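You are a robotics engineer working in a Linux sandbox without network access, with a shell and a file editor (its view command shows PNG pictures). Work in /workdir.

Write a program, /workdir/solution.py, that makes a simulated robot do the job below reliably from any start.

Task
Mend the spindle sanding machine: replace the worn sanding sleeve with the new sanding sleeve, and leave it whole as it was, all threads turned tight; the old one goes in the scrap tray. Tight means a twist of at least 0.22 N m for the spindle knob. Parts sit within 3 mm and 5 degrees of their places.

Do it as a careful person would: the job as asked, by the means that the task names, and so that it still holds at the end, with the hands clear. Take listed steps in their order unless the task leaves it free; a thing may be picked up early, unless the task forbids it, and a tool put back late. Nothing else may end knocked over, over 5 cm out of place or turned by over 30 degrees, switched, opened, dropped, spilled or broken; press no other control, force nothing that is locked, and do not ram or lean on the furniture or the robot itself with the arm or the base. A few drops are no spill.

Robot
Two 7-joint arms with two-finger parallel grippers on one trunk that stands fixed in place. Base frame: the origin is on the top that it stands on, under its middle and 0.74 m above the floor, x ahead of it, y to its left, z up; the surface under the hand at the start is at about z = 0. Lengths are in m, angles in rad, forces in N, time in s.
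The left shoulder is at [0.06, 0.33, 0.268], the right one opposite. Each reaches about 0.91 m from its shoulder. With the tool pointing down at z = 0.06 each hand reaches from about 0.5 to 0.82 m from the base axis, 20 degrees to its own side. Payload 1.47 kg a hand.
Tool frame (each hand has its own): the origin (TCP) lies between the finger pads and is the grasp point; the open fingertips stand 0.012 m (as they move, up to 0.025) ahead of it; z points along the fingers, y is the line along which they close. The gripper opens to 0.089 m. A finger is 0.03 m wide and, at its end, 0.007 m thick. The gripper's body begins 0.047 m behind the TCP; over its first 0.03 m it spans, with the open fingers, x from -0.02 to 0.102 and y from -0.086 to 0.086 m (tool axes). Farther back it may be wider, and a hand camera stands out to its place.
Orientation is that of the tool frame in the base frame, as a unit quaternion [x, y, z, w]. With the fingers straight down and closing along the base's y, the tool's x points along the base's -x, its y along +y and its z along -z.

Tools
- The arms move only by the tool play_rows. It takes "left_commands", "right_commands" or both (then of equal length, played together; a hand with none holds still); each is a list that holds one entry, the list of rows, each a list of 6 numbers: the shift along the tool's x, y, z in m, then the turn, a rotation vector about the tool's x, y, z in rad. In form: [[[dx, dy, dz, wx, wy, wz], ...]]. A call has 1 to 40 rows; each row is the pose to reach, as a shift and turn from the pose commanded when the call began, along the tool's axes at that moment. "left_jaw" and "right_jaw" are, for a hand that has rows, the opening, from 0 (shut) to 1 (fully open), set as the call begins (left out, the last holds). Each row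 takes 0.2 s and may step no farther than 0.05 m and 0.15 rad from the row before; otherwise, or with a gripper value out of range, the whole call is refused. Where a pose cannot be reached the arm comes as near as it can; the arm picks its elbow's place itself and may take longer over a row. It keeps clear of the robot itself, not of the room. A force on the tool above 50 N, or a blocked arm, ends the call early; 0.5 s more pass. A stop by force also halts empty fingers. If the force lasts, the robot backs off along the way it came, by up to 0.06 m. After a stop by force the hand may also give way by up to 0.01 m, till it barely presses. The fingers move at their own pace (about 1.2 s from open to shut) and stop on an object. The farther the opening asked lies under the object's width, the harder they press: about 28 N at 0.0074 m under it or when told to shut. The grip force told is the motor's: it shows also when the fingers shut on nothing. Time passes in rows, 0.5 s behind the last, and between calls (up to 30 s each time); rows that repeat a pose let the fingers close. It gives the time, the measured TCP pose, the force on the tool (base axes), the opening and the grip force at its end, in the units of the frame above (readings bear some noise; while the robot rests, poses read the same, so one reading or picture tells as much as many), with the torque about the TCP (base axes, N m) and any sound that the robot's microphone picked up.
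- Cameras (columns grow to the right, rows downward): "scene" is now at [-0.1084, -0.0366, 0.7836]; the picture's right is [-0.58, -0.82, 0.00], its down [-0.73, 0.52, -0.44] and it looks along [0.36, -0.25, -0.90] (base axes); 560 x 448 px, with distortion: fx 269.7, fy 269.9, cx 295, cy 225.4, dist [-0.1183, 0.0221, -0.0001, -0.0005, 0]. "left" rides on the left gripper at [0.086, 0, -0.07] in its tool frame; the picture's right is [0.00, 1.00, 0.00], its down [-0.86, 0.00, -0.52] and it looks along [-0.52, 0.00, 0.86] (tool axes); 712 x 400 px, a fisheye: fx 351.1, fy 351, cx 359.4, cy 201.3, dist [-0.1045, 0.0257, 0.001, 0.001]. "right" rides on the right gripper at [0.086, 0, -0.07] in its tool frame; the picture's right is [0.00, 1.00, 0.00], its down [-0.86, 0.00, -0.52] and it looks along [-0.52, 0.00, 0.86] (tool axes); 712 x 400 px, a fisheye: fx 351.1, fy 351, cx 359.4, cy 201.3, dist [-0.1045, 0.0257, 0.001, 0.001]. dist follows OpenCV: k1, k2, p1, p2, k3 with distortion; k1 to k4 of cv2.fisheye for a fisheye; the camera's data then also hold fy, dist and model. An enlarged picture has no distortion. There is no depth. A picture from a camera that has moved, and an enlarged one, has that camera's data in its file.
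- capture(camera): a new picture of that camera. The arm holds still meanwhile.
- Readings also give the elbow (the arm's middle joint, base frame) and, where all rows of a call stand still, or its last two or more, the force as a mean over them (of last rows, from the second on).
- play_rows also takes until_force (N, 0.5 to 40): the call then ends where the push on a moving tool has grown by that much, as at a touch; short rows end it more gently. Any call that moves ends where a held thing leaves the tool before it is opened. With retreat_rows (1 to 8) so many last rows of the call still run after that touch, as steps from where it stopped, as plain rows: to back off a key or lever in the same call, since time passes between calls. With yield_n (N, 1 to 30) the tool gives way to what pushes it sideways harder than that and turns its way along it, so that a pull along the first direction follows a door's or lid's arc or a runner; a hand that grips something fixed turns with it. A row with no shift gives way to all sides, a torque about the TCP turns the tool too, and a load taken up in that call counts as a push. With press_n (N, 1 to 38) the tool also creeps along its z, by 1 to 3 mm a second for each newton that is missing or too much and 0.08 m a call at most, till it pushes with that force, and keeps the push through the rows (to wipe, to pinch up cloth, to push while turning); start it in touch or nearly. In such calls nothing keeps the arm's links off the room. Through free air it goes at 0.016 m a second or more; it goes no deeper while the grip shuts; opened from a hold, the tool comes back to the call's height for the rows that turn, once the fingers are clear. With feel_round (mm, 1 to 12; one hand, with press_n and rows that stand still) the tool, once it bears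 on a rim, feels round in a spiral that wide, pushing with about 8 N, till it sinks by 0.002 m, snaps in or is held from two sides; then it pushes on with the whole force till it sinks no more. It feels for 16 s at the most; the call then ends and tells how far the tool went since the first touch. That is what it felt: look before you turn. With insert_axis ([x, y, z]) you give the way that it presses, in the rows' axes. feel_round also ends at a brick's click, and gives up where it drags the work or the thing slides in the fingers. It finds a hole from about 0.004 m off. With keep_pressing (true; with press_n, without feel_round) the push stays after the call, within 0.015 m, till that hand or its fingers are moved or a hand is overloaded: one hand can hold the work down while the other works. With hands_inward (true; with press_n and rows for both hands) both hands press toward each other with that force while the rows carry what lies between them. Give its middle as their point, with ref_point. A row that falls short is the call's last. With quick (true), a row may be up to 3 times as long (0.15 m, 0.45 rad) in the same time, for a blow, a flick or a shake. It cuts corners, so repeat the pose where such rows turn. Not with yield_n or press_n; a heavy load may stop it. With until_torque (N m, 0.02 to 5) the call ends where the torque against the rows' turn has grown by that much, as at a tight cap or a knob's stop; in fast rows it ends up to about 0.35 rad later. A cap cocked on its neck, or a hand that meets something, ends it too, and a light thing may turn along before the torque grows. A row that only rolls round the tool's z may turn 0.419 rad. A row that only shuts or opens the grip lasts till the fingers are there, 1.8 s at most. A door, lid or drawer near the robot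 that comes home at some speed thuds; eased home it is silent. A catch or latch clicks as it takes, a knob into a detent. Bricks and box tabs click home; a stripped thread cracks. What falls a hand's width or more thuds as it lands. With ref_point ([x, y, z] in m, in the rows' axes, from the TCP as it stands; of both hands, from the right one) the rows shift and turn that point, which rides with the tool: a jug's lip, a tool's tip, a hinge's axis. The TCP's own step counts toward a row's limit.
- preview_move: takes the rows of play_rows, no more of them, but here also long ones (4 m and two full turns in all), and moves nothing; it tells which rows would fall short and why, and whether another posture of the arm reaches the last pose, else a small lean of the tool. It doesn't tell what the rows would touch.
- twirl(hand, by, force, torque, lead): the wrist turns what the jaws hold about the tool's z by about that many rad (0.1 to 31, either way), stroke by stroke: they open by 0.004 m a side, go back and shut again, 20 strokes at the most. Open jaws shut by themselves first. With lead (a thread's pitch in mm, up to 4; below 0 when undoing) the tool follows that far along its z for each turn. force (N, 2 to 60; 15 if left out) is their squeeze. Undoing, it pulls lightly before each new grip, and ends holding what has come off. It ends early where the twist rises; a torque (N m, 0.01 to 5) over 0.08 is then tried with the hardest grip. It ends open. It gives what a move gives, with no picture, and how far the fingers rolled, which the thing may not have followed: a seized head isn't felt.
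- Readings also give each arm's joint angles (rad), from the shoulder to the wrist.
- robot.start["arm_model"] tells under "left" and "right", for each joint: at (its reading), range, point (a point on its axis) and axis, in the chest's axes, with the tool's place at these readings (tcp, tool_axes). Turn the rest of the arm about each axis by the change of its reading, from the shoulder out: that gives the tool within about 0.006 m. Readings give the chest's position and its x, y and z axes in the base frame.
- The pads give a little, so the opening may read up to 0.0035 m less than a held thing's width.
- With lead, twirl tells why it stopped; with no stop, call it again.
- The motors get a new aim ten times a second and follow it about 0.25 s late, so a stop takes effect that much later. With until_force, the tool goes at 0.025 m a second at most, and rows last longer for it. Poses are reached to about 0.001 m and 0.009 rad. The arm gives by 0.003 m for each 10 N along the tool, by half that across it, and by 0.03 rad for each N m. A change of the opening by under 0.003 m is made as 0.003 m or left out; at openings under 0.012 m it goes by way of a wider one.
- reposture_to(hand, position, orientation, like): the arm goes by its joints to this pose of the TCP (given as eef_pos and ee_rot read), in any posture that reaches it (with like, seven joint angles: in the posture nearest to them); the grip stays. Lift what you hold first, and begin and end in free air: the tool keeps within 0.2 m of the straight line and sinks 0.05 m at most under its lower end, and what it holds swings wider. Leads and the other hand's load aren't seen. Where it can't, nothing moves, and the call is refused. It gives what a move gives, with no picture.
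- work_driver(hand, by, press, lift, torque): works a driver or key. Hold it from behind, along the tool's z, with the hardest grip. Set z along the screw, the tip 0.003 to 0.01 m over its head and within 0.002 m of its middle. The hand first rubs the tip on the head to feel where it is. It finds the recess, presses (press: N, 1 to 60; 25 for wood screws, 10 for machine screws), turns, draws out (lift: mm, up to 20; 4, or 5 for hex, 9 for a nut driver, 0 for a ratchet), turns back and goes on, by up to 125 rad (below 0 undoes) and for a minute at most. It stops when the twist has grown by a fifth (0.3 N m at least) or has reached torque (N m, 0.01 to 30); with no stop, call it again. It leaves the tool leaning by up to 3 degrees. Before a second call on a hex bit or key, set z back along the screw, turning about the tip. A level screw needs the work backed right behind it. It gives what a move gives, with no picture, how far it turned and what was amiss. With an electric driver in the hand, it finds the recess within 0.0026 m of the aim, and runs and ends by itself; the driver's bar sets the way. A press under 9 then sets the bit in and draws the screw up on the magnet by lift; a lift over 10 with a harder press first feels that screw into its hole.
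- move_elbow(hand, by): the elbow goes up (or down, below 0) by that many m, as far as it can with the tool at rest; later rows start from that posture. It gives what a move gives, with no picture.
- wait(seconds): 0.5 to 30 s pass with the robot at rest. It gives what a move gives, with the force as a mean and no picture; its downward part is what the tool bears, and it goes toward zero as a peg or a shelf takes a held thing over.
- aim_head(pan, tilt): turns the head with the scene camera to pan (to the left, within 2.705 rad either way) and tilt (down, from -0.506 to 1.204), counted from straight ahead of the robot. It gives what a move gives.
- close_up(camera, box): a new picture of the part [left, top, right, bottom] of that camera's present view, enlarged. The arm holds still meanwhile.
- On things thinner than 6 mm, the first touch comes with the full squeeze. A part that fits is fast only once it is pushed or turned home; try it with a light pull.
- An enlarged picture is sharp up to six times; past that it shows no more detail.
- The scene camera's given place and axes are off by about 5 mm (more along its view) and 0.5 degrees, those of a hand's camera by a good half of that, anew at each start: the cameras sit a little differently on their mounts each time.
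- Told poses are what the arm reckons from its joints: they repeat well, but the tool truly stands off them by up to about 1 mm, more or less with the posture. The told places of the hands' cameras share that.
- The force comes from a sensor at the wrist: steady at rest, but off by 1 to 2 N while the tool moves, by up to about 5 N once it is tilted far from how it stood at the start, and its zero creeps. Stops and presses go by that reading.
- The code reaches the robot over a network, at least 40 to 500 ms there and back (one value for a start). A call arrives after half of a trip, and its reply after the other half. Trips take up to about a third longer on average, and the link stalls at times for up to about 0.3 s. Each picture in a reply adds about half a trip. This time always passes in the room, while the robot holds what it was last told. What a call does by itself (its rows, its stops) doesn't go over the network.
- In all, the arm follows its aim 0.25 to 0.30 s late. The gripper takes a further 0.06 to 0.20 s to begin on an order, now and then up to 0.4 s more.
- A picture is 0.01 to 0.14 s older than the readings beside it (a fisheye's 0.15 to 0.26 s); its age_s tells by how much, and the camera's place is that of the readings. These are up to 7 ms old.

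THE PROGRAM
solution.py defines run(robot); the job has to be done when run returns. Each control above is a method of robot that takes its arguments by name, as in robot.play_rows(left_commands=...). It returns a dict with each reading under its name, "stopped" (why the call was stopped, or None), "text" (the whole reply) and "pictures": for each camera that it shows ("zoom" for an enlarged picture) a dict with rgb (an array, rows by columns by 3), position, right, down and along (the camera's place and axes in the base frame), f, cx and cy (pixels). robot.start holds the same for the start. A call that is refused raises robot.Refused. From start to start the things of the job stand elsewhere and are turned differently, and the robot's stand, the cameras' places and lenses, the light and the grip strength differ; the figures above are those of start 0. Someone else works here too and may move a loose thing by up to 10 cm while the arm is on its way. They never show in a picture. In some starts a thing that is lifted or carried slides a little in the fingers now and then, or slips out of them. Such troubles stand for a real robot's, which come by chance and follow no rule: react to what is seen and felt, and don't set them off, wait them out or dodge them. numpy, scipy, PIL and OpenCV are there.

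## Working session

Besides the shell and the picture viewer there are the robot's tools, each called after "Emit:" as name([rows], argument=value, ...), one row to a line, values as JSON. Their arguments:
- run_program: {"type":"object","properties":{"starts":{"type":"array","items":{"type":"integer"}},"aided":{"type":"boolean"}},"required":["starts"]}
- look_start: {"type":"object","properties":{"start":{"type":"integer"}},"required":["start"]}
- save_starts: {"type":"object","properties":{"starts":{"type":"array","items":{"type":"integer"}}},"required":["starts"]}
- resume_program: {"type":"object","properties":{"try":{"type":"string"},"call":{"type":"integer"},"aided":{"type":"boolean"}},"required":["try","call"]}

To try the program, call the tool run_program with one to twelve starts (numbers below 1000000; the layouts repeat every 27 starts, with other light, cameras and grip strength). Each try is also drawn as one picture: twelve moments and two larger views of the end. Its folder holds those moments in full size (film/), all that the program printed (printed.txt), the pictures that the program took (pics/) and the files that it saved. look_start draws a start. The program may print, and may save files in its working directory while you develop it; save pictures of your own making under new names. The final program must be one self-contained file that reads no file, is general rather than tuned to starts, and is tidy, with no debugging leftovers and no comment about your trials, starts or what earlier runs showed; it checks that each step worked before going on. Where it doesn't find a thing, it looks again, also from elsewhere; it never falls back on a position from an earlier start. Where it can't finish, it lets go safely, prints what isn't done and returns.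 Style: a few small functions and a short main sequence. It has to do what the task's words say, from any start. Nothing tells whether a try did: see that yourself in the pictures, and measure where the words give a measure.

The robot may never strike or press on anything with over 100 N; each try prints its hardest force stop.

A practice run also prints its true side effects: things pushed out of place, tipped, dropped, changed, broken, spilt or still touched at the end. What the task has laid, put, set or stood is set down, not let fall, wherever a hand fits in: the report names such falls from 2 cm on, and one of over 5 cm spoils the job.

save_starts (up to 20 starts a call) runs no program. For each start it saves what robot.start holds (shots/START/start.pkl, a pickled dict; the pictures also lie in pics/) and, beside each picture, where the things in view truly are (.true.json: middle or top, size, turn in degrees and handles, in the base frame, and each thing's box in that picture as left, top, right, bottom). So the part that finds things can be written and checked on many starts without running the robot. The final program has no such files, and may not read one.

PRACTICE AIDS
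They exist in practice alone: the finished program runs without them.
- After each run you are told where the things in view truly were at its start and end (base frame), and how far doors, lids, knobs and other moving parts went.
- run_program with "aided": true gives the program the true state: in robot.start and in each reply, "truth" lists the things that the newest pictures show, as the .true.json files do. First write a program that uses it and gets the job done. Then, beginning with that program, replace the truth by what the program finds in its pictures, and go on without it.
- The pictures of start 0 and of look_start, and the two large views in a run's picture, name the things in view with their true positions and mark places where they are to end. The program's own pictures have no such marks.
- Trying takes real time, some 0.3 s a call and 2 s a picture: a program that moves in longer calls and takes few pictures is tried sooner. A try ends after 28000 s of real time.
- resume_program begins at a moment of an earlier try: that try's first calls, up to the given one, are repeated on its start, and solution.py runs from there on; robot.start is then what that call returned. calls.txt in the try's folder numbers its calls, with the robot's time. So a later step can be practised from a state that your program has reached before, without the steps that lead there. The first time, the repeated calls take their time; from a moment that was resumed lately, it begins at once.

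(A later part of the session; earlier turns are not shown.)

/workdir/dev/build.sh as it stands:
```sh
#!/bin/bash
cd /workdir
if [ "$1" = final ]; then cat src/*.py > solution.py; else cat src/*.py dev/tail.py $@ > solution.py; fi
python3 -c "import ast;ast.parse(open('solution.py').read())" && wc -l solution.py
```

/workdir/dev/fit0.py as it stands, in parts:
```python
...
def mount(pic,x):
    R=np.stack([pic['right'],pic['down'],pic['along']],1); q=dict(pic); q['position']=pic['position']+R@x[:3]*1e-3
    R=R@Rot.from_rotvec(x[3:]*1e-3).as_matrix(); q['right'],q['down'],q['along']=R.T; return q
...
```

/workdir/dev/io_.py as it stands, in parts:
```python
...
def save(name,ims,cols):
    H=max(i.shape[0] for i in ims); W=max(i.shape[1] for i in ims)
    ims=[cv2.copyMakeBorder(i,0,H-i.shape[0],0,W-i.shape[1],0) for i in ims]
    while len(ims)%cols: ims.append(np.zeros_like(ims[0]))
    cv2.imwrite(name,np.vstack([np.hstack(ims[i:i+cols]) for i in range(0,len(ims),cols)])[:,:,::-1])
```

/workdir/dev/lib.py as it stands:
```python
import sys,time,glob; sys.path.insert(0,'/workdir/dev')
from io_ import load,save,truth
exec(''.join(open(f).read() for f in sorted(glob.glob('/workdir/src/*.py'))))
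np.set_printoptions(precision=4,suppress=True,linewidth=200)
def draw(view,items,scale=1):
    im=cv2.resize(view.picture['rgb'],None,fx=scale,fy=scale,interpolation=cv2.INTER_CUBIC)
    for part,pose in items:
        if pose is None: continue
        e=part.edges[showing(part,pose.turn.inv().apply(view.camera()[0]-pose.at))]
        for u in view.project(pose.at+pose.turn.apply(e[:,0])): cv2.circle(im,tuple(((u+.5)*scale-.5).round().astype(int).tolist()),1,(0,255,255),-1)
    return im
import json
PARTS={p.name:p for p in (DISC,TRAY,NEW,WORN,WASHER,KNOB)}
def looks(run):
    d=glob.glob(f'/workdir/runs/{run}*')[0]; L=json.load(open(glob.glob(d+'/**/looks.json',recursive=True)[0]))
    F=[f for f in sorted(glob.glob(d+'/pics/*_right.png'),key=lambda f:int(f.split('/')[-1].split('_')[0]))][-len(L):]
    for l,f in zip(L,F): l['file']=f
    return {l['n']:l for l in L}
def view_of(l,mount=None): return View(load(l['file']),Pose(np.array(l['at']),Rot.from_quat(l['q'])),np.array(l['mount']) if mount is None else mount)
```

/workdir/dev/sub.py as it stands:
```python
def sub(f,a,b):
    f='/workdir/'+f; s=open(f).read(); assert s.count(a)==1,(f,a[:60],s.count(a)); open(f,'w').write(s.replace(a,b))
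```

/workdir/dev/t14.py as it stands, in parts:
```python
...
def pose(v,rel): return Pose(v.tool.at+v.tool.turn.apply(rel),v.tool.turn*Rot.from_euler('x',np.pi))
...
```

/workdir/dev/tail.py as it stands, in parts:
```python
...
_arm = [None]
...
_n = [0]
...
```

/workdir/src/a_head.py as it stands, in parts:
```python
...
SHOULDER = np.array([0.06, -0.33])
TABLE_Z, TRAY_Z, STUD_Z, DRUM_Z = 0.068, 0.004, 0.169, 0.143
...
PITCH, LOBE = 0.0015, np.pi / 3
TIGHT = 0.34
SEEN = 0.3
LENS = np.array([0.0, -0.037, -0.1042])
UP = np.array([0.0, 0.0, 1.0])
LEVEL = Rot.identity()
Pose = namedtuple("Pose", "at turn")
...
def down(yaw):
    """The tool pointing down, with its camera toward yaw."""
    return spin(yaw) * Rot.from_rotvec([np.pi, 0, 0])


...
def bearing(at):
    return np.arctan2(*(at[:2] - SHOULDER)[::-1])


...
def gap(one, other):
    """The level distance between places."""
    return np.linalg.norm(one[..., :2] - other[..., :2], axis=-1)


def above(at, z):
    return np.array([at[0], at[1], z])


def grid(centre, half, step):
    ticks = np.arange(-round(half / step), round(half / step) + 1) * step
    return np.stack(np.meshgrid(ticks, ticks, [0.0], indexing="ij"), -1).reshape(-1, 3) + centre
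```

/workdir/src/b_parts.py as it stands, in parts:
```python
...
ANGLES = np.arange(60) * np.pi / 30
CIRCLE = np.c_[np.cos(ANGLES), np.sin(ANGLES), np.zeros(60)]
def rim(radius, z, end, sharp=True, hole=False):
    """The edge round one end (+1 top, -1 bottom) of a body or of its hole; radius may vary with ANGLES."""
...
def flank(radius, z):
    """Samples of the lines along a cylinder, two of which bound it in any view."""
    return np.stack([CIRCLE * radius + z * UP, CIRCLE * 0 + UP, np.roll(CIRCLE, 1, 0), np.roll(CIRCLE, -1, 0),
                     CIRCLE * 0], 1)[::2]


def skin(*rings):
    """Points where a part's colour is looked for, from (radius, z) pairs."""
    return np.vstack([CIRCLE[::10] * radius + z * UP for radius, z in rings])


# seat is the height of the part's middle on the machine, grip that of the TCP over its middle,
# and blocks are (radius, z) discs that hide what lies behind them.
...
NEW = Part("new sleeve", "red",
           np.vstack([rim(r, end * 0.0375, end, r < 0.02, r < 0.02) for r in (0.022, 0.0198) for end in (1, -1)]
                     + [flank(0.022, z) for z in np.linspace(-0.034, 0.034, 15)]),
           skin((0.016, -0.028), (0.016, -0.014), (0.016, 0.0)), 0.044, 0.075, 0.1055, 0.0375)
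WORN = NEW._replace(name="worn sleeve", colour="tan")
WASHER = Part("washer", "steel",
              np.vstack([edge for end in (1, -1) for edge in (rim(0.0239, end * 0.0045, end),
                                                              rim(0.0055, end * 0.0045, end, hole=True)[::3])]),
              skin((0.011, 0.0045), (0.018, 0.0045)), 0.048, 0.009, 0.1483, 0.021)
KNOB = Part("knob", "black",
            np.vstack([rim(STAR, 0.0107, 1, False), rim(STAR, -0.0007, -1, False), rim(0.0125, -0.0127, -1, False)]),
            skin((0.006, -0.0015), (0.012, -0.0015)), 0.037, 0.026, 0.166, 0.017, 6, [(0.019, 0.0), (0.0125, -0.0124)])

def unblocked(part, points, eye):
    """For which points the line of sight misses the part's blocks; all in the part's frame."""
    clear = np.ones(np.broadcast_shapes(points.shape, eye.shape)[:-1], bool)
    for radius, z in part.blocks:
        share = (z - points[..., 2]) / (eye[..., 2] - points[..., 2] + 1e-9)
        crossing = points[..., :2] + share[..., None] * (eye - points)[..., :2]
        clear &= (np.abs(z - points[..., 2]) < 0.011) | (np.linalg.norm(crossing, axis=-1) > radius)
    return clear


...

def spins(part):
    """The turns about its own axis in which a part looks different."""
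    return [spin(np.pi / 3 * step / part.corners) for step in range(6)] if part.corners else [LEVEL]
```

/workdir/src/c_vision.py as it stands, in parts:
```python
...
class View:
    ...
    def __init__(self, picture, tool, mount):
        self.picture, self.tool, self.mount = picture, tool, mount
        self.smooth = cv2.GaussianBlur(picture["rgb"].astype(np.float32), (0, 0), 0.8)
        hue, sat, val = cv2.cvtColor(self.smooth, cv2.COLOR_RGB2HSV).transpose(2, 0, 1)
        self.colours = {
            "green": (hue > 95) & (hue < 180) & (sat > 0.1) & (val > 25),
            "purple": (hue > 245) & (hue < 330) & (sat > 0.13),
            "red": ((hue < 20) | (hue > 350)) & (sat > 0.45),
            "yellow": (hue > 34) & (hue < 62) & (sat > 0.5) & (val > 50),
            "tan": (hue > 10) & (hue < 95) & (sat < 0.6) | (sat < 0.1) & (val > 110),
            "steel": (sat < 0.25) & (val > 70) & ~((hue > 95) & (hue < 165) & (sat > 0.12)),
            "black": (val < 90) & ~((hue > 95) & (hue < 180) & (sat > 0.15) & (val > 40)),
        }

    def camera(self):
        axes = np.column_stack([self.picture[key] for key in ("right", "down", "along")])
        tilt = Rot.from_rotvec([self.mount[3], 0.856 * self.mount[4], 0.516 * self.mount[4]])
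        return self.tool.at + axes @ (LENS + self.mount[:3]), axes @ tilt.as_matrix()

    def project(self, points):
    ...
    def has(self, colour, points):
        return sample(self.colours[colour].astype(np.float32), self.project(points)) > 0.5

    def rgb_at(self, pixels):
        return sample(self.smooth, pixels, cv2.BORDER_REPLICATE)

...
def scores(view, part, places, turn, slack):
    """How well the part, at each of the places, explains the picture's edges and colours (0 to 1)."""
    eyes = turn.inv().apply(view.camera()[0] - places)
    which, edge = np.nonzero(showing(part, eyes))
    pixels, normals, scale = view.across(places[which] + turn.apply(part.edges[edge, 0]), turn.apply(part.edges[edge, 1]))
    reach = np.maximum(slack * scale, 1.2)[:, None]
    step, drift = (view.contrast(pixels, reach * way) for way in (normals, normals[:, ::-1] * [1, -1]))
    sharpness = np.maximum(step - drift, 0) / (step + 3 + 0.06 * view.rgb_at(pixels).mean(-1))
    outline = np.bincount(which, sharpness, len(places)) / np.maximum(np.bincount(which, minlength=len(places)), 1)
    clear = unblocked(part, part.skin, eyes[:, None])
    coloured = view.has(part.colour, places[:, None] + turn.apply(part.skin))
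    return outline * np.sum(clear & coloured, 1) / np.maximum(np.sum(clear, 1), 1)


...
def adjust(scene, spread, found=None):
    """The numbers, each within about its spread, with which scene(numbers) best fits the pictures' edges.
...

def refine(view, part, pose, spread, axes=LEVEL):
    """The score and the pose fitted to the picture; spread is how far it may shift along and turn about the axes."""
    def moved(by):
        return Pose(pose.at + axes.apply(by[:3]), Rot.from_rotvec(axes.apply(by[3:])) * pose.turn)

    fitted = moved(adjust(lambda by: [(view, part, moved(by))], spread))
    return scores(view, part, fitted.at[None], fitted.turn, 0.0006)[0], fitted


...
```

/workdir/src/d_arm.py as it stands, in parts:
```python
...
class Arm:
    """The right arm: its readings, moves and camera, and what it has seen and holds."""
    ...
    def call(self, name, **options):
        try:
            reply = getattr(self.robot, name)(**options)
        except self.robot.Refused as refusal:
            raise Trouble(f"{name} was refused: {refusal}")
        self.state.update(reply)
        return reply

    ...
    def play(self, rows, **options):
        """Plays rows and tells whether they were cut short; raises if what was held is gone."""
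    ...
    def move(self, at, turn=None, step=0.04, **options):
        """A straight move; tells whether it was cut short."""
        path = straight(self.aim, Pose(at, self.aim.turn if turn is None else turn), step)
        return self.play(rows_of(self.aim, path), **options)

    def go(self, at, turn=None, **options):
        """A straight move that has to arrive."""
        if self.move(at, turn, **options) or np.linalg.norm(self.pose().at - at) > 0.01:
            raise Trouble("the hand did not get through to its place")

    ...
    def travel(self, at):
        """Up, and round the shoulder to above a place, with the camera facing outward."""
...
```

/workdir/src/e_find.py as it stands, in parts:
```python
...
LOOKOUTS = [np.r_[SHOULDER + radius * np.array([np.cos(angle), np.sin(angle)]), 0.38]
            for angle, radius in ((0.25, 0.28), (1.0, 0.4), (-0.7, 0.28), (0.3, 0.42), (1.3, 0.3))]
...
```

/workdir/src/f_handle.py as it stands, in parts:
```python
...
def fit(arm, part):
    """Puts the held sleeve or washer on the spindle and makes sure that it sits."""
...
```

```bash
cd /workdir; for s in 1 2 4 5; do grep -B2 "== park knob" runs/024_start$s/printed.txt | head -2 | tail -1 | cut -c1-70; grep "   mount" runs/024_start$s/printed.txt; done; cat > dev/x4.py <<'E'


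MOUNTS = {}
def run(robot):
    Arm.call = _call
    for f in ('search', 'measure', 'on_spindle', 'in_hand'): globals()[f] = globals()[f].__closure__[0].cell_contents
    arm = Arm(robot); _arm[0] = arm; arm.call('wait', seconds=0.5); arm.aim = arm.pose(); rng = np.random.default_rng(SEED)
    arm.mount[:] = np.array(MOUNT) / 1e3; arm.held = KNOB
    def T(k): return ([t for t in arm.state['truth'] if k in t['name']] or [None])[0]
    def look(): _n[0] += 1; return arm.look()
    foot = arm.pose().at; arm.known['machine'] = foot
    for at in LOOKOUTS[:3]: arm.travel(at); look()
    arm.travel(LOOKOUTS[0]); look(); arm.known['new sleeve'] = np.array(T('new')['centre'])
    def drop():
        angle = rng.choice([rng.uniform(0.3, 1.25), rng.uniform(-0.7, 0.3)], p=[0.75, 0.25]); r = rng.uniform(0.25, 0.42) if angle > 0.7 else rng.uniform(0.22, 0.32)
        at = np.r_[SHOULDER + r * np.array([np.cos(angle), np.sin(angle)]), 0.26]
        arm.travel(at); arm.go(at); name = arm.held.name; arm.held = None
        v = rng.uniform(0.01, 0.04) * rng.choice([-1, 1]); w = rng.uniform(-0.06, 0.06)
        arm.play([[0, v * k, 0, 0, w * k, 0] for k in range(1, 5)], right_jaw=1.0); arm.call('wait', seconds=2)
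        arm.go(above(arm.aim.at, 0.3), down(angle)); look(); t = T(name.split()[0])
        print('drop', name, at[:2].round(3), t and (t['centre'], t['tilt']))
        if t and gap(np.array(t['centre']), SHOULDER) < 0.65:
            c = np.array(t['centre']); arm.travel(c)
            for roll in (-0.8, 0.8): arm.move(above(c, 0.27), down(bearing(c) + roll)); look()
    global print
    try:
        drop()
        for part in (WASHER, WORN): _take_off(arm, part); drop()
        _pick_up(arm, NEW); drop()
    except Trouble as e: print(e)
    for at in LOOKOUTS[:3]: arm.travel(at); look()
_take_off, _pick_up = (f.__closure__[0].cell_contents for f in (take_off, pick_up))
E
cat > dev/x4.sh <<'E'
#!/bin/bash
cd /workdir; M=$(grep "   mount" runs/024_start$1/printed.txt | sed -E 's/.*\[ *//; s/ *\]//; s/ +/,/g'); echo "SEED=$2; MOUNT=[$M]" > dev/x4b.py; dev/build.sh dev/x4.py dev/x4b.py
E
chmod +x dev/x4.sh; dev/x4.sh 1 1
```

```text
  #87 play5 {'until_force': 20} t=181.0 p=[ 0.2403 -0.1952  0.2064] ya
   mount [-0.3775 -2.1883 -7.4722 -0.8053  0.8203]
  #92 play5 {'until_force': 20} t=165.8 p=[ 0.2892 -0.1944  0.2065] ya
   mount [ 1.2385 -0.8348  0.9517 -3.1366  7.8304]
  #85 play5 {'until_force': 20} t=143.4 p=[ 0.2899 -0.1945  0.2069] ya
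   mount [-0.1114 -0.7941  1.5848 -4.6723  4.4932]
  #94 play5 {'until_force': 20} t=175.8 p=[ 0.2401 -0.194   0.207 ] ya
   mount [ 1.7733 -4.4802  0.1489 -1.7528  4.7722]
809 solution.py
```

Emit:
resume_program(try="024_start1", call=87, aided=true)

```text
start 1: the program ran to its end; ended at 364 s after 92 calls; force stops 0; side effects: sleeve worn was dropped, not set down; picture: runs/032_start1/film.png
truly, at the start (base frame, m): new sanding sleeve middle [0.198, 0.099, 0.038], turned 176.0 degrees; drum washer middle [0.24, -0.195, 0.149], turned -90.0 degrees; spindle knob middle [0.24, -0.195, 0.166], turned -90.0 degrees; worn sanding sleeve middle [0.24, -0.195, 0.106], turned -90.0 degrees; sleeve tray top [0.225, -0.525, 0.004], turned -88.0 degrees; sander leaflet middle [0.498, -0.185, 0.133], turned -89.0 degrees; spindle sanding machine middle [0.241, -0.195, 0.085], turned -90.0 degrees
truly, at the end (base frame, m): new sanding sleeve middle [0.349, -0.03, 0.021], turned -129.0 degrees; drum washer middle [0.27, -0.123, 0.073], turned -93.0 degrees; spindle knob middle [0.266, 0.276, 0.032], turned -167.0 degrees; worn sanding sleeve middle [0.098, 0.026, 0.021], turned -20.0 degrees; sleeve tray top [0.225, -0.525, 0.004], turned -88.0 degrees; scrap tray middle [0.225, -0.525, 0.015], turned -88.0 degrees
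drop knob [ 0.351 -0.039] ([0.266, 0.276, 0.032], 180)
drop washer [ 0.288 -0.142] ([0.272, -0.122, 0.073], 0)
drop worn sleeve [ 0.196 -0.094] ([0.098, 0.026, 0.021], 90)
drop new sleeve [0.281 0.024] ([0.349, -0.03, 0.021], 90)
```

```bash
cd /workdir; dev/x4.sh 2 2
```

```text
809 solution.py
```

Emit:
resume_program(try="024_start2", call=92, aided=true)

```text
start 2: the program ran to its end; ended at 319 s after 92 calls; force stops 0; side effects: sleeve worn was dropped, not set down; picture: runs/033_start2/film.png
truly, at the start (base frame, m): new sanding sleeve middle [0.169, -0.014, 0.038], turned 48.0 degrees; drum washer middle [0.29, -0.195, 0.149], turned -90.0 degrees; spindle knob middle [0.29, -0.195, 0.166], turned -90.0 degrees; worn sanding sleeve middle [0.29, -0.195, 0.106], turned -90.0 degrees; sleeve tray top [0.275, -0.525, 0.004], turned -88.0 degrees; sander leaflet middle [0.548, -0.122, 0.133], turned -82.0 degrees; scrap tray middle [0.275, -0.525, 0.015], turned -88.0 degrees; spindle sanding machine middle [0.291, -0.195, 0.085], turned -90.0 degrees; mallet core block middle [0.398, 0.282, 0.01], turned -96.0 degrees
truly, at the end (base frame, m): new sanding sleeve middle [0.41, -0.443, 0.021], turned -175.0 degrees; drum washer middle [0.321, -0.241, 0.073], turned -100.0 degrees; spindle knob middle [0.448, -0.333, 0.017], turned 177.0 degrees; worn sanding sleeve middle [0.314, -0.027, 0.021], turned -144.0 degrees; sleeve tray top [0.275, -0.525, 0.004], turned -88.0 degrees; scrap tray middle [0.275, -0.525, 0.015], turned -88.0 degrees
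drop knob [ 0.271 -0.42 ] ([0.448, -0.333, 0.017], 61)
drop washer [ 0.319 -0.235] ([0.322, -0.24, 0.073], 0)
drop worn sleeve [0.306 0.004] ([0.314, -0.027, 0.021], 90)
drop new sleeve [ 0.352 -0.386] ([0.41, -0.443, 0.021], 90)
```

```bash
cd /workdir; dev/x4.sh 4 3
```

```text
809 solution.py
```

Emit:
resume_program(try="024_start4", call=85, aided=true)

```text
start 4: the program ran to its end; ended at 289 s after 92 calls; force stops 0; side effects: sleeve worn was dropped, not set down; picture: runs/034_start4/film.png
truly, at the start (base frame, m): new sanding sleeve middle [0.098, -0.057, 0.038], turned -150.0 degrees; drum washer middle [0.29, -0.195, 0.149], turned -90.0 degrees; spindle knob middle [0.29, -0.195, 0.166], turned -90.0 degrees; worn sanding sleeve middle [0.29, -0.195, 0.106], turned -90.0 degrees; sleeve tray top [0.275, -0.525, 0.004], turned -88.0 degrees; spindle sanding machine middle [0.291, -0.195, 0.085], turned -90.0 degrees; sander leaflet middle [0.521, -0.156, 0.133], turned -92.0 degrees; scrap tray middle [0.275, -0.525, 0.015], turned -88.0 degrees
truly, at the end (base frame, m): new sanding sleeve middle [0.415, -0.397, 0.021], turned 28.0 degrees; drum washer middle [0.301, -0.257, 0.073], turned 117.0 degrees; spindle knob middle [0.326, -0.421, 0.013], turned 109.0 degrees; worn sanding sleeve middle [0.177, -0.366, 0.021], turned 168.0 degrees; sleeve tray top [0.275, -0.525, 0.004], turned -88.0 degrees; scrap tray middle [0.275, -0.525, 0.015], turned -88.0 degrees
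drop knob [ 0.309 -0.454] ([0.327, -0.419, 0.013], 0)
drop washer [ 0.293 -0.217] ([0.303, -0.256, 0.073], 180)
drop worn sleeve [ 0.308 -0.321] ([0.177, -0.366, 0.021], 90)
drop new sleeve [ 0.3   -0.255] ([0.415, -0.397, 0.021], 90)
```

```bash
cd /workdir; dev/x4.sh 5 4
```

```text
809 solution.py
```

Emit:
resume_program(try="024_start5", call=94, aided=true)

```text
start 5: the program ran to its end; ended at 338 s after 92 calls; force stops 0; side effects: sleeve worn was dropped, not set down; picture: runs/035_start5/film.png
truly, at the start (base frame, m): new sanding sleeve middle [0.183, 0.021, 0.038], turned -135.0 degrees; drum washer middle [0.24, -0.195, 0.149], turned -90.0 degrees; spindle knob middle [0.24, -0.195, 0.166], turned -90.0 degrees; worn sanding sleeve middle [0.24, -0.195, 0.106], turned -90.0 degrees; sleeve tray top [0.225, -0.525, 0.004], turned -88.0 degrees; sander leaflet middle [0.504, -0.252, 0.133], turned -83.0 degrees; spindle sanding machine middle [0.241, -0.195, 0.085], turned -90.0 degrees
truly, at the end (base frame, m): new sanding sleeve middle [0.257, -0.111, 0.089], turned -106.0 degrees; drum washer middle [0.319, -0.16, 0.073], turned -104.0 degrees; spindle knob middle [0.148, -0.45, 0.018], turned 61.0 degrees; worn sanding sleeve middle [0.324, -0.007, 0.038], turned -80.0 degrees; sleeve tray top [0.225, -0.537, 0.004], turned -91.0 degrees; scrap tray middle [0.225, -0.537, 0.015], turned -91.0 degrees
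drop knob [ 0.284 -0.373] ([0.148, -0.45, 0.018], 90)
drop washer [ 0.337 -0.191] ([0.32, -0.159, 0.073], 0)
drop worn sleeve [0.267 0.03 ] ([0.324, -0.007, 0.038], 0)
drop new sleeve [ 0.214 -0.105] ([0.257, -0.111, 0.089], 90)
```

```bash
cd /workdir; cat > dev/t16.py <<'E'
exec(open('dev/lib.py').read())
ims=[]
for run in ('032','033','034','035'):
    L=looks(run); seen=set()
    for n,l in L.items():
        for t in l['truth']:
            k=t['name'].split()[0 if 'sleeve' in t['name'] else 1] if t['name']!='sleeve tray' else ''
            if k in('knob','washer','new','worn') and not l['held'] and gap(np.array(t['centre']),np.array(l['at']))<0.004 and abs(l['at'][2]-.27)<.004 and k not in seen:
                seen.add(k); v=view_of(l); u=v.project(np.array(t['centre'])); 
                ims.append(cv2.resize(cv2.getRectSubPix(v.picture['rgb'],(130,110),tuple(u.tolist())),None,fx=2.3,fy=2.3,interpolation=cv2.INTER_CUBIC))
save('dev/v.png',ims,4)
E
python3 dev/t16.py
```

```text
(no output)
```

View /workdir/dev/v.png

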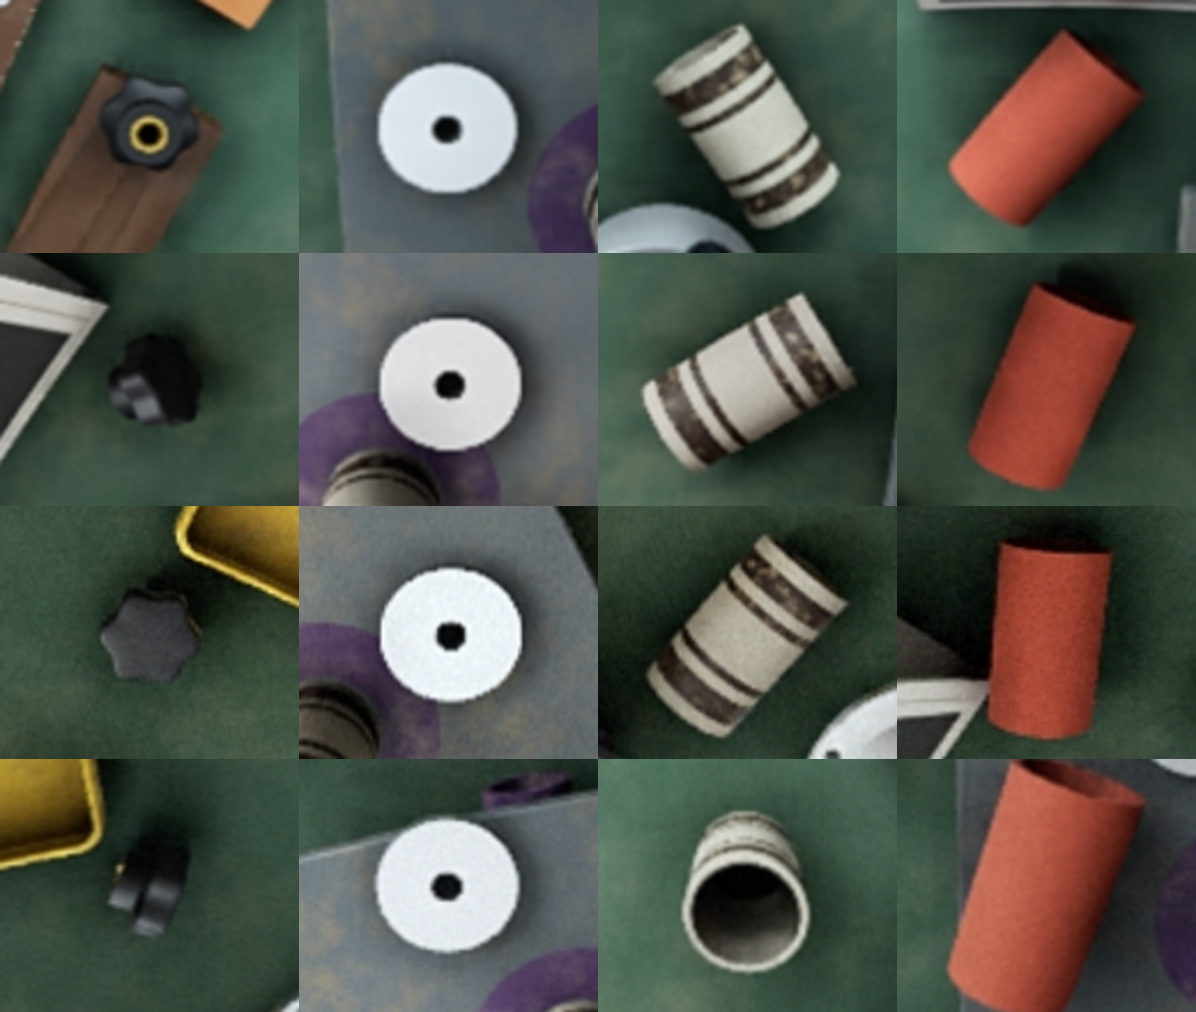

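```bash
cd /workdir; mkdir -p old; cp -r src old/src1; python3 - <<'E'
import sys; sys.path.insert(0,'/workdir/dev')
from sub import sub
s=open('src/b_parts.py').read(); i=s.index('# seat is the height'); j=s.index('def unblocked'); k=s.index('def spins')
s=s[:i]+'''# rests are the (tilt, height of the middle) in which a part can lie, upright first; seat is the height of its middle
# on the machine, grip that of the TCP over its middle; blocks are (radius, z) discs that hide its edges.
Part = namedtuple("Part", "name colour edges skin width rests seat grip corners blocks", defaults=(0, 0, 0, ()))
STAR = 0.0189 + 0.0016 * np.cos(6 * ANGLES)
DISC = Part("machine", "purple", rim(0.0438, 0, 1), skin((0.032, 0), (0.039, 0)), 0.088, [(0, TABLE_Z)], TABLE_Z,
            blocks=[(0.025, z) for z in np.arange(0.02, 0.12, 0.015)])
TRAY = Part("tray", "yellow", rim(0.065 / np.sum(CIRCLE ** 10, 1) ** 0.1, 0.015, 1), skin((0.035, 0), (0.055, 0.01)),
            0.13, [(0, 0.015)], corners=4)
NEW = Part("new sleeve", "red",
           np.vstack([rim(r, end * 0.0375, end, r < 0.02, r < 0.02) for r in (0.022, 0.0198) for end in (1, -1)]
                     + [flank(0.022, z) for z in np.linspace(-0.034, 0.034, 15)]),
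           skin((0.016, -0.028), (0.016, -0.014), (0.016, 0.0)), 0.044, [(0, 0.0375), (np.pi / 2, 0.0215)], 0.1055, 0.0375)
WORN = NEW._replace(name="worn sleeve", colour="tan")
WASHER = Part("washer", "steel",
              np.vstack([edge for end in (1, -1) for edge in (rim(0.0239, end * 0.0045, end),
                                                              rim(0.0055, end * 0.0045, end, hole=True)[::3])]),
              skin((0.011, 0.0045), (0.018, 0.0045)), 0.048, [(0, 0.0045), (np.pi / 2, 0.024)], 0.1483, 0.021)
KNOB = Part("knob", "black",
            np.vstack([rim(STAR, 0.0107, 1, False), rim(STAR, -0.0007, -1, False), rim(0.0125, -0.0127, -1, False),
                       rim(0.0075, -0.013, -1, hole=True)[::3]]),
            skin((0.009, -0.0015), (0.012, -0.0015)), 0.037, [(0, 0.013), (1.06, 0.017), (np.pi / 2, 0.018), (np.pi, 0.013)],
            0.166, 0.017, 6, [(0.019, 0.0), (0.0125, -0.0124)])


def half(part):
    """Half the height of an upright part."""
    return part.rests[0][1]


'''+s[j:k]+'''def turns(part, tilt=0.0):
    """The turns in which a part looks different at one tilt."""
    if np.sin(tilt) > 0.1:
        return [Rot.from_euler("zyz", [LOBE / 2, tilt, yaw]) for yaw in ANGLES[:60 if part.corners else 30:3]]
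    yaws = ANGLES[::10] / part.corners if part.corners else [0.0]
    return [Rot.from_euler("yz", [tilt, yaw]) for yaw in yaws]


'''
open('src/b_parts.py','w').write(s)
s=open('src/c_vision.py').read(); i=s.index('def refine')
s=s[:i]+'''def refine(views, part, pose, spread, axes=LEVEL):
    """The score and the pose fitted to the pictures; spread is how far it may shift along and turn about the axes."""
    def moved(by):
        return Pose(pose.at + axes.apply(by[:3]), Rot.from_rotvec(axes.apply(by[3:])) * pose.turn)

    fitted = moved(adjust(lambda by: [(view, part, moved(by)) for view in views], spread))
    return np.mean([scores(view, part, fitted.at[None], fitted.turn, 0.0006) for view in views]), fitted


def best_of(views, part, places, choices, slack):
    """The best pose of all places with all choices of turn."""
    table = [sum(scores(view, part, places, turn, slack) for view in views) for turn in choices]
    turn, place = divmod(int(np.argmax(table)), len(places))
    return Pose(places[place], choices[turn])


def measure(view, part, at):
    """The score and exact pose of an upright part that stands near a place."""
    pose = best_of([view], part, grid(at, 0.012, 0.0015), turns(part), 0.001)
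    return refine([view], part, pose, [0.003, 0.003, 0, 0, 0, 0.03 * part.corners])


def on_spindle(view, part, foot):
    """The score and exact pose of a part anywhere along the spindle."""
    places = above(foot, part.seat) + np.arange(-0.002, STUD_Z + half(part) - part.seat, 0.001)[:, None] * UP
    pose = best_of([view], part, places, turns(part), 0.001)
    return refine([view], part, pose, [0.0001, 0.0001, 0.003, 0, 0, 0.03 * part.corners])


def in_hand(view, part, width):
    """The score and pose of a held part, which the pads squeeze and hide, and which may have slid or tipped."""
    edges, tool = part.edges.copy(), view.tool
    edges[:, 0, 1] *= min(1.0, (width + 0.0012) / part.width)
    part = part._replace(edges=edges[(np.abs(edges[:, 0, 1]) < 0.36 * part.width) | (edges[:, 0, 2] < -0.02)])
    places = tool.at + tool.turn.apply((part.grip + np.arange(-0.009, 0.022, 0.001))[:, None] * UP)
    tips = [tool.turn * Rot.from_euler("xy", [np.pi, tip]) for tip in np.radians(np.arange(-20, 21, 5))]
    return refine([view], part, best_of([view], part, places, tips, 0.001), [0.0005, 0.0003, 0.003, 0, 0.03, 0], tool.turn)


def coloured(views, part, places, turn):
    """Those of the places at which all the pictures show some of the part's colour."""
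    for view in views:
        places = places[np.mean(view.has(part.colour, places[:, None] + turn.apply(part.skin)), 1) > 0.4]
    return places


def search(view, part, places):
    """Where a thing may lie on the given places, as rows of score and middle."""
    rows = [np.empty((0, 4))]
    for tilt, height in part.rests:
        middles = coloured([view], part, places + height * UP, turns(part, tilt)[0])
        rows += [np.c_[scores(view, part, middles, turn, 0.003), middles] for turn in turns(part, tilt)[::2] if len(middles)]
    return np.vstack(rows)


def examine(views, part, near):
    """The score and exact pose of a thing that lies near a place, in any way and on anything."""
    fits = [(0.0, None)]
    levels = (0.0, 0.01, 0.02, TABLE_Z) if part.grip else (0.0,)
    for tilt, height in part.rests:
        places = np.vstack([grid(above(near, level + height), 0.036, 0.003) for level in levels])
        places = coloured(views, part, places, turns(part, tilt)[0])
        if len(places):
            pose = best_of(views, part, places, turns(part, tilt), 0.002)
            fits.append(refine(views, part, pose, [0.003, 0.003, 0.003 * bool(part.grip), 0, 0, 0.1]))
    return max(fits, key=lambda fit: fit[0])


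'''
open('src/c_vision.py','w').write(s)
E
cat > dev/t17.py <<'E'
exec(open('dev/lib.py').read())
KEY={'knob':KNOB,'washer':WASHER,'new':NEW,'worn':WORN}
def T(l,k): return ([t for t in l['truth'] if k in t['name']] or [None])[0]
for run in sys.argv[1:] or ('032','033','034','035'):
    L=list(looks(run).values())
    for a,b in zip(L,L[1:]):
        if a['held'] or abs(a['at'][2]-.27)>.004 or abs(b['at'][2]-.27)>.004 or b['held']: continue
        V=[view_of(a),view_of(b)]; out=[]
        for k,part in KEY.items():
            t=T(a,k); here=t and gap(np.array(t['centre']),np.array(a['at']))<.005
            t0=time.time(); s,p=examine(V,part,np.array(a['at'])+[.01,-.01,0]); dt=time.time()-t0
            if here: out.insert(0,f"{k} {s:.2f} err {((p.at-t['centre'])*1e3).round(1)} tilt {np.degrees(np.arccos(np.clip(p.turn.apply(UP)[2],-1,1))):.0f}/{t['tilt']} {dt:.1f}s;")
            else: out.append(f"{k} {s:.2f} {dt:.0f}s")
        print(run,' '.join(out))
E
python3 dev/t17.py
```

```text
032 new 0.71 err [ 0.1  0.4 -0.1] tilt 90/90 1.4s; knob 0.41 2s washer 0.10 0s worn 0.18 0s
033 new 0.71 err [-1.7  1.1  0.1] tilt 90/90 1.2s; knob 0.31 1s washer 0.00 0s worn 0.00 0s
034 new 0.70 err [-0.3 -0.4  0.7] tilt 90/90 1.4s; knob 0.34 4s washer 0.14 0s worn 0.13 0s
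035 new 0.73 err [ 0.3  1.4 -0.2] tilt 90/90 1.7s; knob 0.33 2s washer 0.26 0s worn 0.33 0s
```

```bash
cd /workdir; python3 - <<'E'
import sys; sys.path.insert(0,'/workdir/dev')
from sub import sub
sub('dev/lib.py',"    return {l['n']:l for l in L}","    D={}\n    for l in L:\n        n=l['n']\n        while n in D: n+=.01\n        D[n]=l\n    return D")
E
python3 dev/t17.py
```

```text
032 knob 0.40 err [ -4.6  -1.6 -22.5] tilt 0/180 3.1s; washer 0.12 0s new 0.00 0s worn 0.30 1s
032 washer 0.87 err [-0.   0.5 -0.3] tilt 0/0 2.5s; knob 0.28 1s new 0.00 0s worn 0.31 1s
032 worn 0.62 err [0.5 0.8 1.4] tilt 90/90 1.0s; knob 0.34 1s washer 0.47 1s new 0.00 0s
032 new 0.71 err [ 0.1  0.4 -0.1] tilt 90/90 1.5s; knob 0.41 2s washer 0.10 0s worn 0.18 0s
033 knob 0.47 err [-2.1  0.8 -1.5] tilt 61/61 3.2s; washer 0.50 0s new 0.00 0s worn 0.07 0s
033 washer 0.86 err [-0.7 -0.1  0.3] tilt 0/0 2.3s; knob 0.32 1s new 0.00 0s worn 0.32 1s
033 worn 0.68 err [-0.6 -0.5 -0.6] tilt 90/90 1.4s; knob 0.35 3s washer 0.39 1s new 0.00 0s
033 new 0.71 err [-1.7  1.1  0.1] tilt 90/90 1.3s; knob 0.31 1s washer 0.00 0s worn 0.00 0s
034 knob 0.49 err [-0.7 -1.   0.3] tilt 0/0 3.4s; washer 0.00 0s new 0.00 0s worn 0.00 0s
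034 washer 0.86 err [-0.5 -0.7  0.1] tilt 0/180 1.8s; knob 0.22 1s new 0.00 0s worn 0.32 1s
034 worn 0.71 err [-0.3  0.9  0.8] tilt 90/90 1.4s; knob 0.46 4s washer 0.36 1s new 0.00 0s
034 new 0.70 err [-0.3 -0.4  0.7] tilt 90/90 1.2s; knob 0.34 4s washer 0.14 0s worn 0.13 0s
035 knob 0.48 err [ 43.6 -32.3  11.6] tilt 90/90 2.9s; washer 0.00 0s new 0.00 0s worn 0.00 0s
035 washer 0.87 err [1.  0.3 0.4] tilt 0/0 1.2s; knob 0.31 1s new 0.00 0s worn 0.29 1s
035 worn 0.67 err [0.9 0.1 0.9] tilt 0/0 0.7s; knob 0.57 2s washer 0.21 0s new 0.00 0s
035 new 0.73 err [ 0.3  1.4 -0.2] tilt 90/90 1.8s; knob 0.33 2s washer 0.26 0s worn 0.33 0s
```

```bash
cd /workdir; cat > dev/t18.py <<'E'
exec(open('dev/lib.py').read())
def T(l,k): return ([t for t in l['truth'] if k in t['name']] or [None])[0]
rows=[[],[],[]]
for run in ('032','033','034','035'):
    L=list(looks(run).values())
    for a,b in zip(L,L[1:]):
        t=T(a,'knob')
        if a['held'] or abs(a['at'][2]-.27)>.004 or abs(b['at'][2]-.27)>.004 or not t or gap(np.array(t['centre']),np.array(a['at']))>.005: continue
        V=[view_of(a),view_of(b)]; s,p=examine(V,KNOB,np.array(a['at']))
        for v in V:
            u=v.project(np.array(t['centre'])); crop=lambda im,k: cv2.getRectSubPix(im,(80*k,80*k),tuple(((u+.5)*k-.5).tolist()))
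            rows[1].append(cv2.resize(crop(np.dstack([v.colours['black'],v.colours['green'],v.colours['black']*0]).astype(np.uint8)*200,1),None,fx=2,fy=2))
            v.picture['rgb']=(255*(v.picture['rgb']/255)**0.6).astype(np.uint8)
            rows[0].append(crop(draw(v,[],2),2)); rows[2].append(crop(draw(v,[(KNOB,p)],2),2))
save('dev/v.png',sum(rows,[]),8)
E
python3 dev/t18.py
```

```text
(no output)
```

View /workdir/dev/v.png

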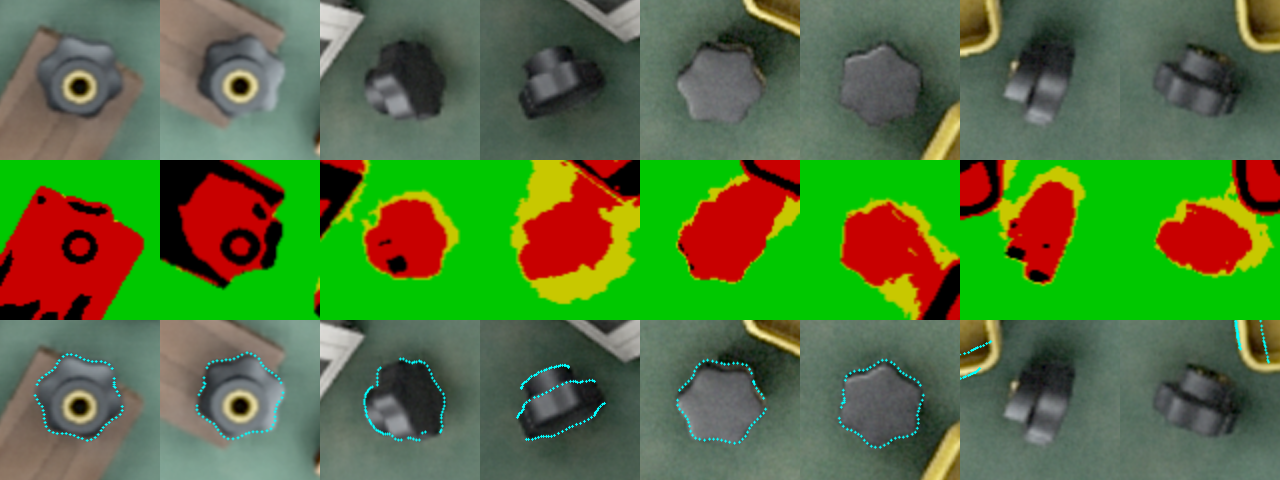

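```bash
cd /workdir; cat > dev/t19.py <<'E'
exec(open('dev/lib.py').read())
import matplotlib; matplotlib.use('Agg'); import matplotlib.pyplot as plt
def T(l,k): return ([t for t in l['truth'] if k in t['name']] or [None])[0]
fig,ax=plt.subplots(1,2,figsize=(13,5.5)); rng=np.random.default_rng(0)
def put(c,col):
    c=c.reshape(-1,3); ax[0].plot(c.max(1),c[:,1]-(c[:,0]+c[:,2])/2,'.',ms=2,color=col); ax[1].plot(c.max(1),c[:,0]-c[:,2],'.',ms=2,color=col)
for run in ('032','033','034','035','024_start1','024_start2','024_start4','024_start5'):
    for l in looks(run).values():
        t=T(l,'knob')
        if not t or l['held'] or gap(np.array(t['centre']),np.array(l['at']))>.12: continue
        v=view_of(l); c=np.array(t['centre'])
        if c[2]<.05:
            put(v.rgb_at(v.project(c+CIRCLE[::2]*rng.uniform(.028,.05,(30,1))-[0,0,.013])),'g')
        put(v.rgb_at(v.project(c+CIRCLE[::2]*rng.uniform(.004,.012,(30,1)))),'k')
        m=T(l,'machine')
        if m and gap(np.array(m['centre']),v.tool.at)<.02: put(v.rgb_at(v.project(above(m['centre'],.068)+CIRCLE[::6]*.08)),'b')
for a in ax: a.set_xlim(0,170); a.set_ylim(-25,35); a.grid()
plt.tight_layout(); plt.savefig('dev/v.png',dpi=80)
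E
python3 dev/t19.py 2>&1 | tail -3
```

```text
    import matplotlib; matplotlib.use('Agg'); import matplotlib.pyplot as plt
    ^^^^^^^^^^^^^^^^^
ModuleNotFoundError: No module named 'matplotlib'
```

View /workdir/dev/v.png

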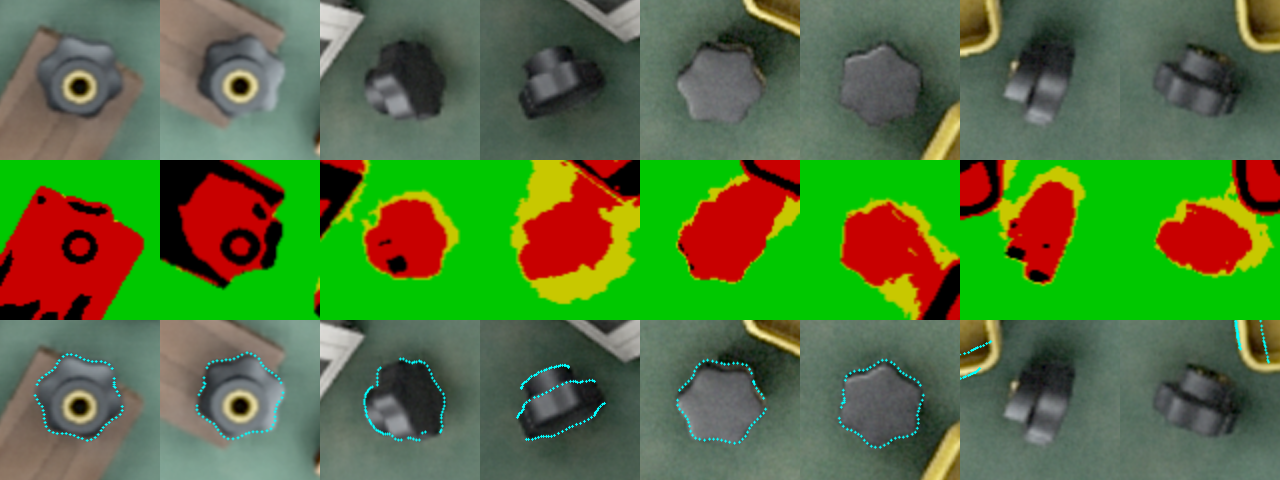

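```bash
cd /workdir; python3 - <<'E'
s=open('dev/t19.py').read()
s=s.replace("import matplotlib; matplotlib.use('Agg'); import matplotlib.pyplot as plt\n","")
s=s.replace("fig,ax=plt.subplots(1,2,figsize=(13,5.5)); ","ax=[np.full((360,510,3),255,np.uint8) for _ in 'ab']; ")
i=s.index("    c=c.reshape"); j=s.index("for run")
s=s[:i]+"""    for p in c.reshape(-1,3):
        for a,y in zip(ax,(p[1]-(p[0]+p[2])/2,p[0]-p[2])): cv2.circle(a,(int(p.max()*3),int(210-6*y)),1,dict(g=(0,170,0),k=(0,0,0),b=(60,90,255))[col],-1)
"""+s[j:s.index("for a in ax: a.set")]+"""for a in ax:
    for y in range(-20,35,10): cv2.line(a,(0,210-6*y),(510,210-6*y),(255,150,150),1); cv2.putText(a,str(y),(0,210-6*y),0,.4,(200,0,0))
    for x in range(0,170,50): cv2.line(a,(3*x,0),(3*x,360),(255,150,150),1)
save('dev/v.png',ax,2)
"""
open('dev/t19.py','w').write(s)
E
python3 dev/t19.py
```

```text
(no output)
```

View /workdir/dev/v.png

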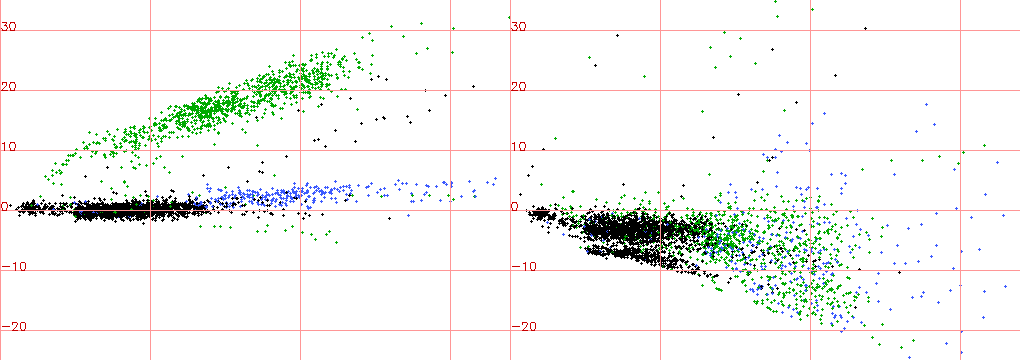

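```bash
cd /workdir; python3 - <<'E'
import sys; sys.path.insert(0,'/workdir/dev')
from sub import sub
s=open('src/c_vision.py').read(); i=s.index('        self.smooth = cv2'); j=s.index('    def camera')
s=s[:i]+'''        rgb = cv2.GaussianBlur(picture["rgb"].astype(np.float32), (0, 0), 0.8)
        hue, sat, val = cv2.cvtColor(rgb, cv2.COLOR_RGB2HSV).transpose(2, 0, 1)
        greenness, warmth = rgb @ np.float32([-0.5, 1, -0.5]), rgb[..., 0] - rgb[..., 2]
        green = (hue > 80) & (hue < 185) & (greenness > 2.5 + 0.06 * val)
        self.smooth = np.dstack([rgb, KG * greenness])
        self.colours = {
            "green": green,
            "purple": (hue > 245) & (hue < 330) & (sat > 0.13),
            "red": ((hue < 20) | (hue > 350)) & (sat > 0.45),
            "yellow": (hue > 34) & (hue < 62) & (sat > 0.5) & (val > 50),
            "tan": (hue > 10) & (hue < 80) & (sat < 0.6) | (sat < 0.1) & (val > 110),
            "steel": (sat < 0.25) & (val > 70) & ~green,
            "black": (val < 110) & (np.abs(greenness) < 2.5 + 0.04 * val) & (warmth < 3 + 0.12 * val),
        }

'''+s[j:]
open('src/c_vision.py','w').write(s)
sub('src/c_vision.py','0.06 * view.rgb_at(pixels).mean(-1)','0.06 * view.rgb_at(pixels)[:, 1]')
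sub('src/a_head.py','SEEN = 0.3\n','SEEN = 0.3\nKG = 3\n')
sub('dev/t17.py',"for run in sys.argv[1:] or ","KG=float(sys.argv[1]); print('KG',KG)\nfor run in ")
sub('dev/t17.py',"        print(run,' '.join(out))","        if out[0].startswith('knob'): print(run,' '.join(out))\n        else: print('   ',out[0][:11],[o for o in out if 'knob' in o][0][:9],end='' if out[0][:3]!='new' else '\\n')")
E
python3 dev/t17.py 0 & python3 dev/t17.py 3 > /tmp/o3; wait; cat /tmp/o3
```

```text
KG 0.0
032 knob 0.40 err [ -0.6  -0.1 -12.4] tilt 0/180 1.2s; washer 0.13 0s new 0.00 0s worn 0.30 2s
    washer 0.87 knob 0.22    worn 0.62 e knob 0.15    new 0.72 er knob 0.21
033 knob 0.52 err [-2.1  0.8 -1.5] tilt 61/61 3.7s; washer 0.50 0s new 0.00 0s worn 0.05 0s
    washer 0.86 knob 0.28    worn 0.68 e knob 0.19    new 0.72 er knob 0.00
034 knob 0.49 err [-0.7 -1.   0.3] tilt 0/0 3.1s; washer 0.00 0s new 0.00 0s worn 0.00 0s
    washer 0.86 knob 0.28    worn 0.71 e knob 0.00    new 0.70 er knob 0.18
035 knob 0.41 err [-1.7 -6.5 -1.3] tilt 90/90 1.2s; washer 0.00 0s new 0.00 0s worn 0.00 0s
    washer 0.87 knob 0.27    worn 0.65 e knob 0.56    new 0.74 er knob 0.26
KG 3.0
032 knob 0.46 err [ 0.1  0.1 -0.8] tilt 180/180 1.2s; washer 0.11 0s new 0.00 0s worn 0.32 2s
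    washer 0.87 knob 0.23    worn 0.62 e knob 0.16    new 0.78 er knob 0.20
033 knob 0.58 err [-1.9  0.7 -0.7] tilt 61/61 1.8s; washer 0.48 0s new 0.00 0s worn 0.05 0s
    washer 0.86 knob 0.28    worn 0.70 e knob 0.18    new 0.78 er knob 0.00
034 knob 0.62 err [-0.7 -0.9 10.4] tilt 180/0 2.8s; washer 0.00 0s new 0.00 0s worn 0.00 0s
    washer 0.85 knob 0.28    worn 0.71 e knob 0.00    new 0.76 er knob 0.18
035 knob 0.41 err [-1.8 -6.3 -1.6] tilt 90/90 1.4s; washer 0.00 0s new 0.00 0s worn 0.00 0s
    washer 0.86 knob 0.27    worn 0.68 e knob 0.56    new 0.78 er knob 0.27
```

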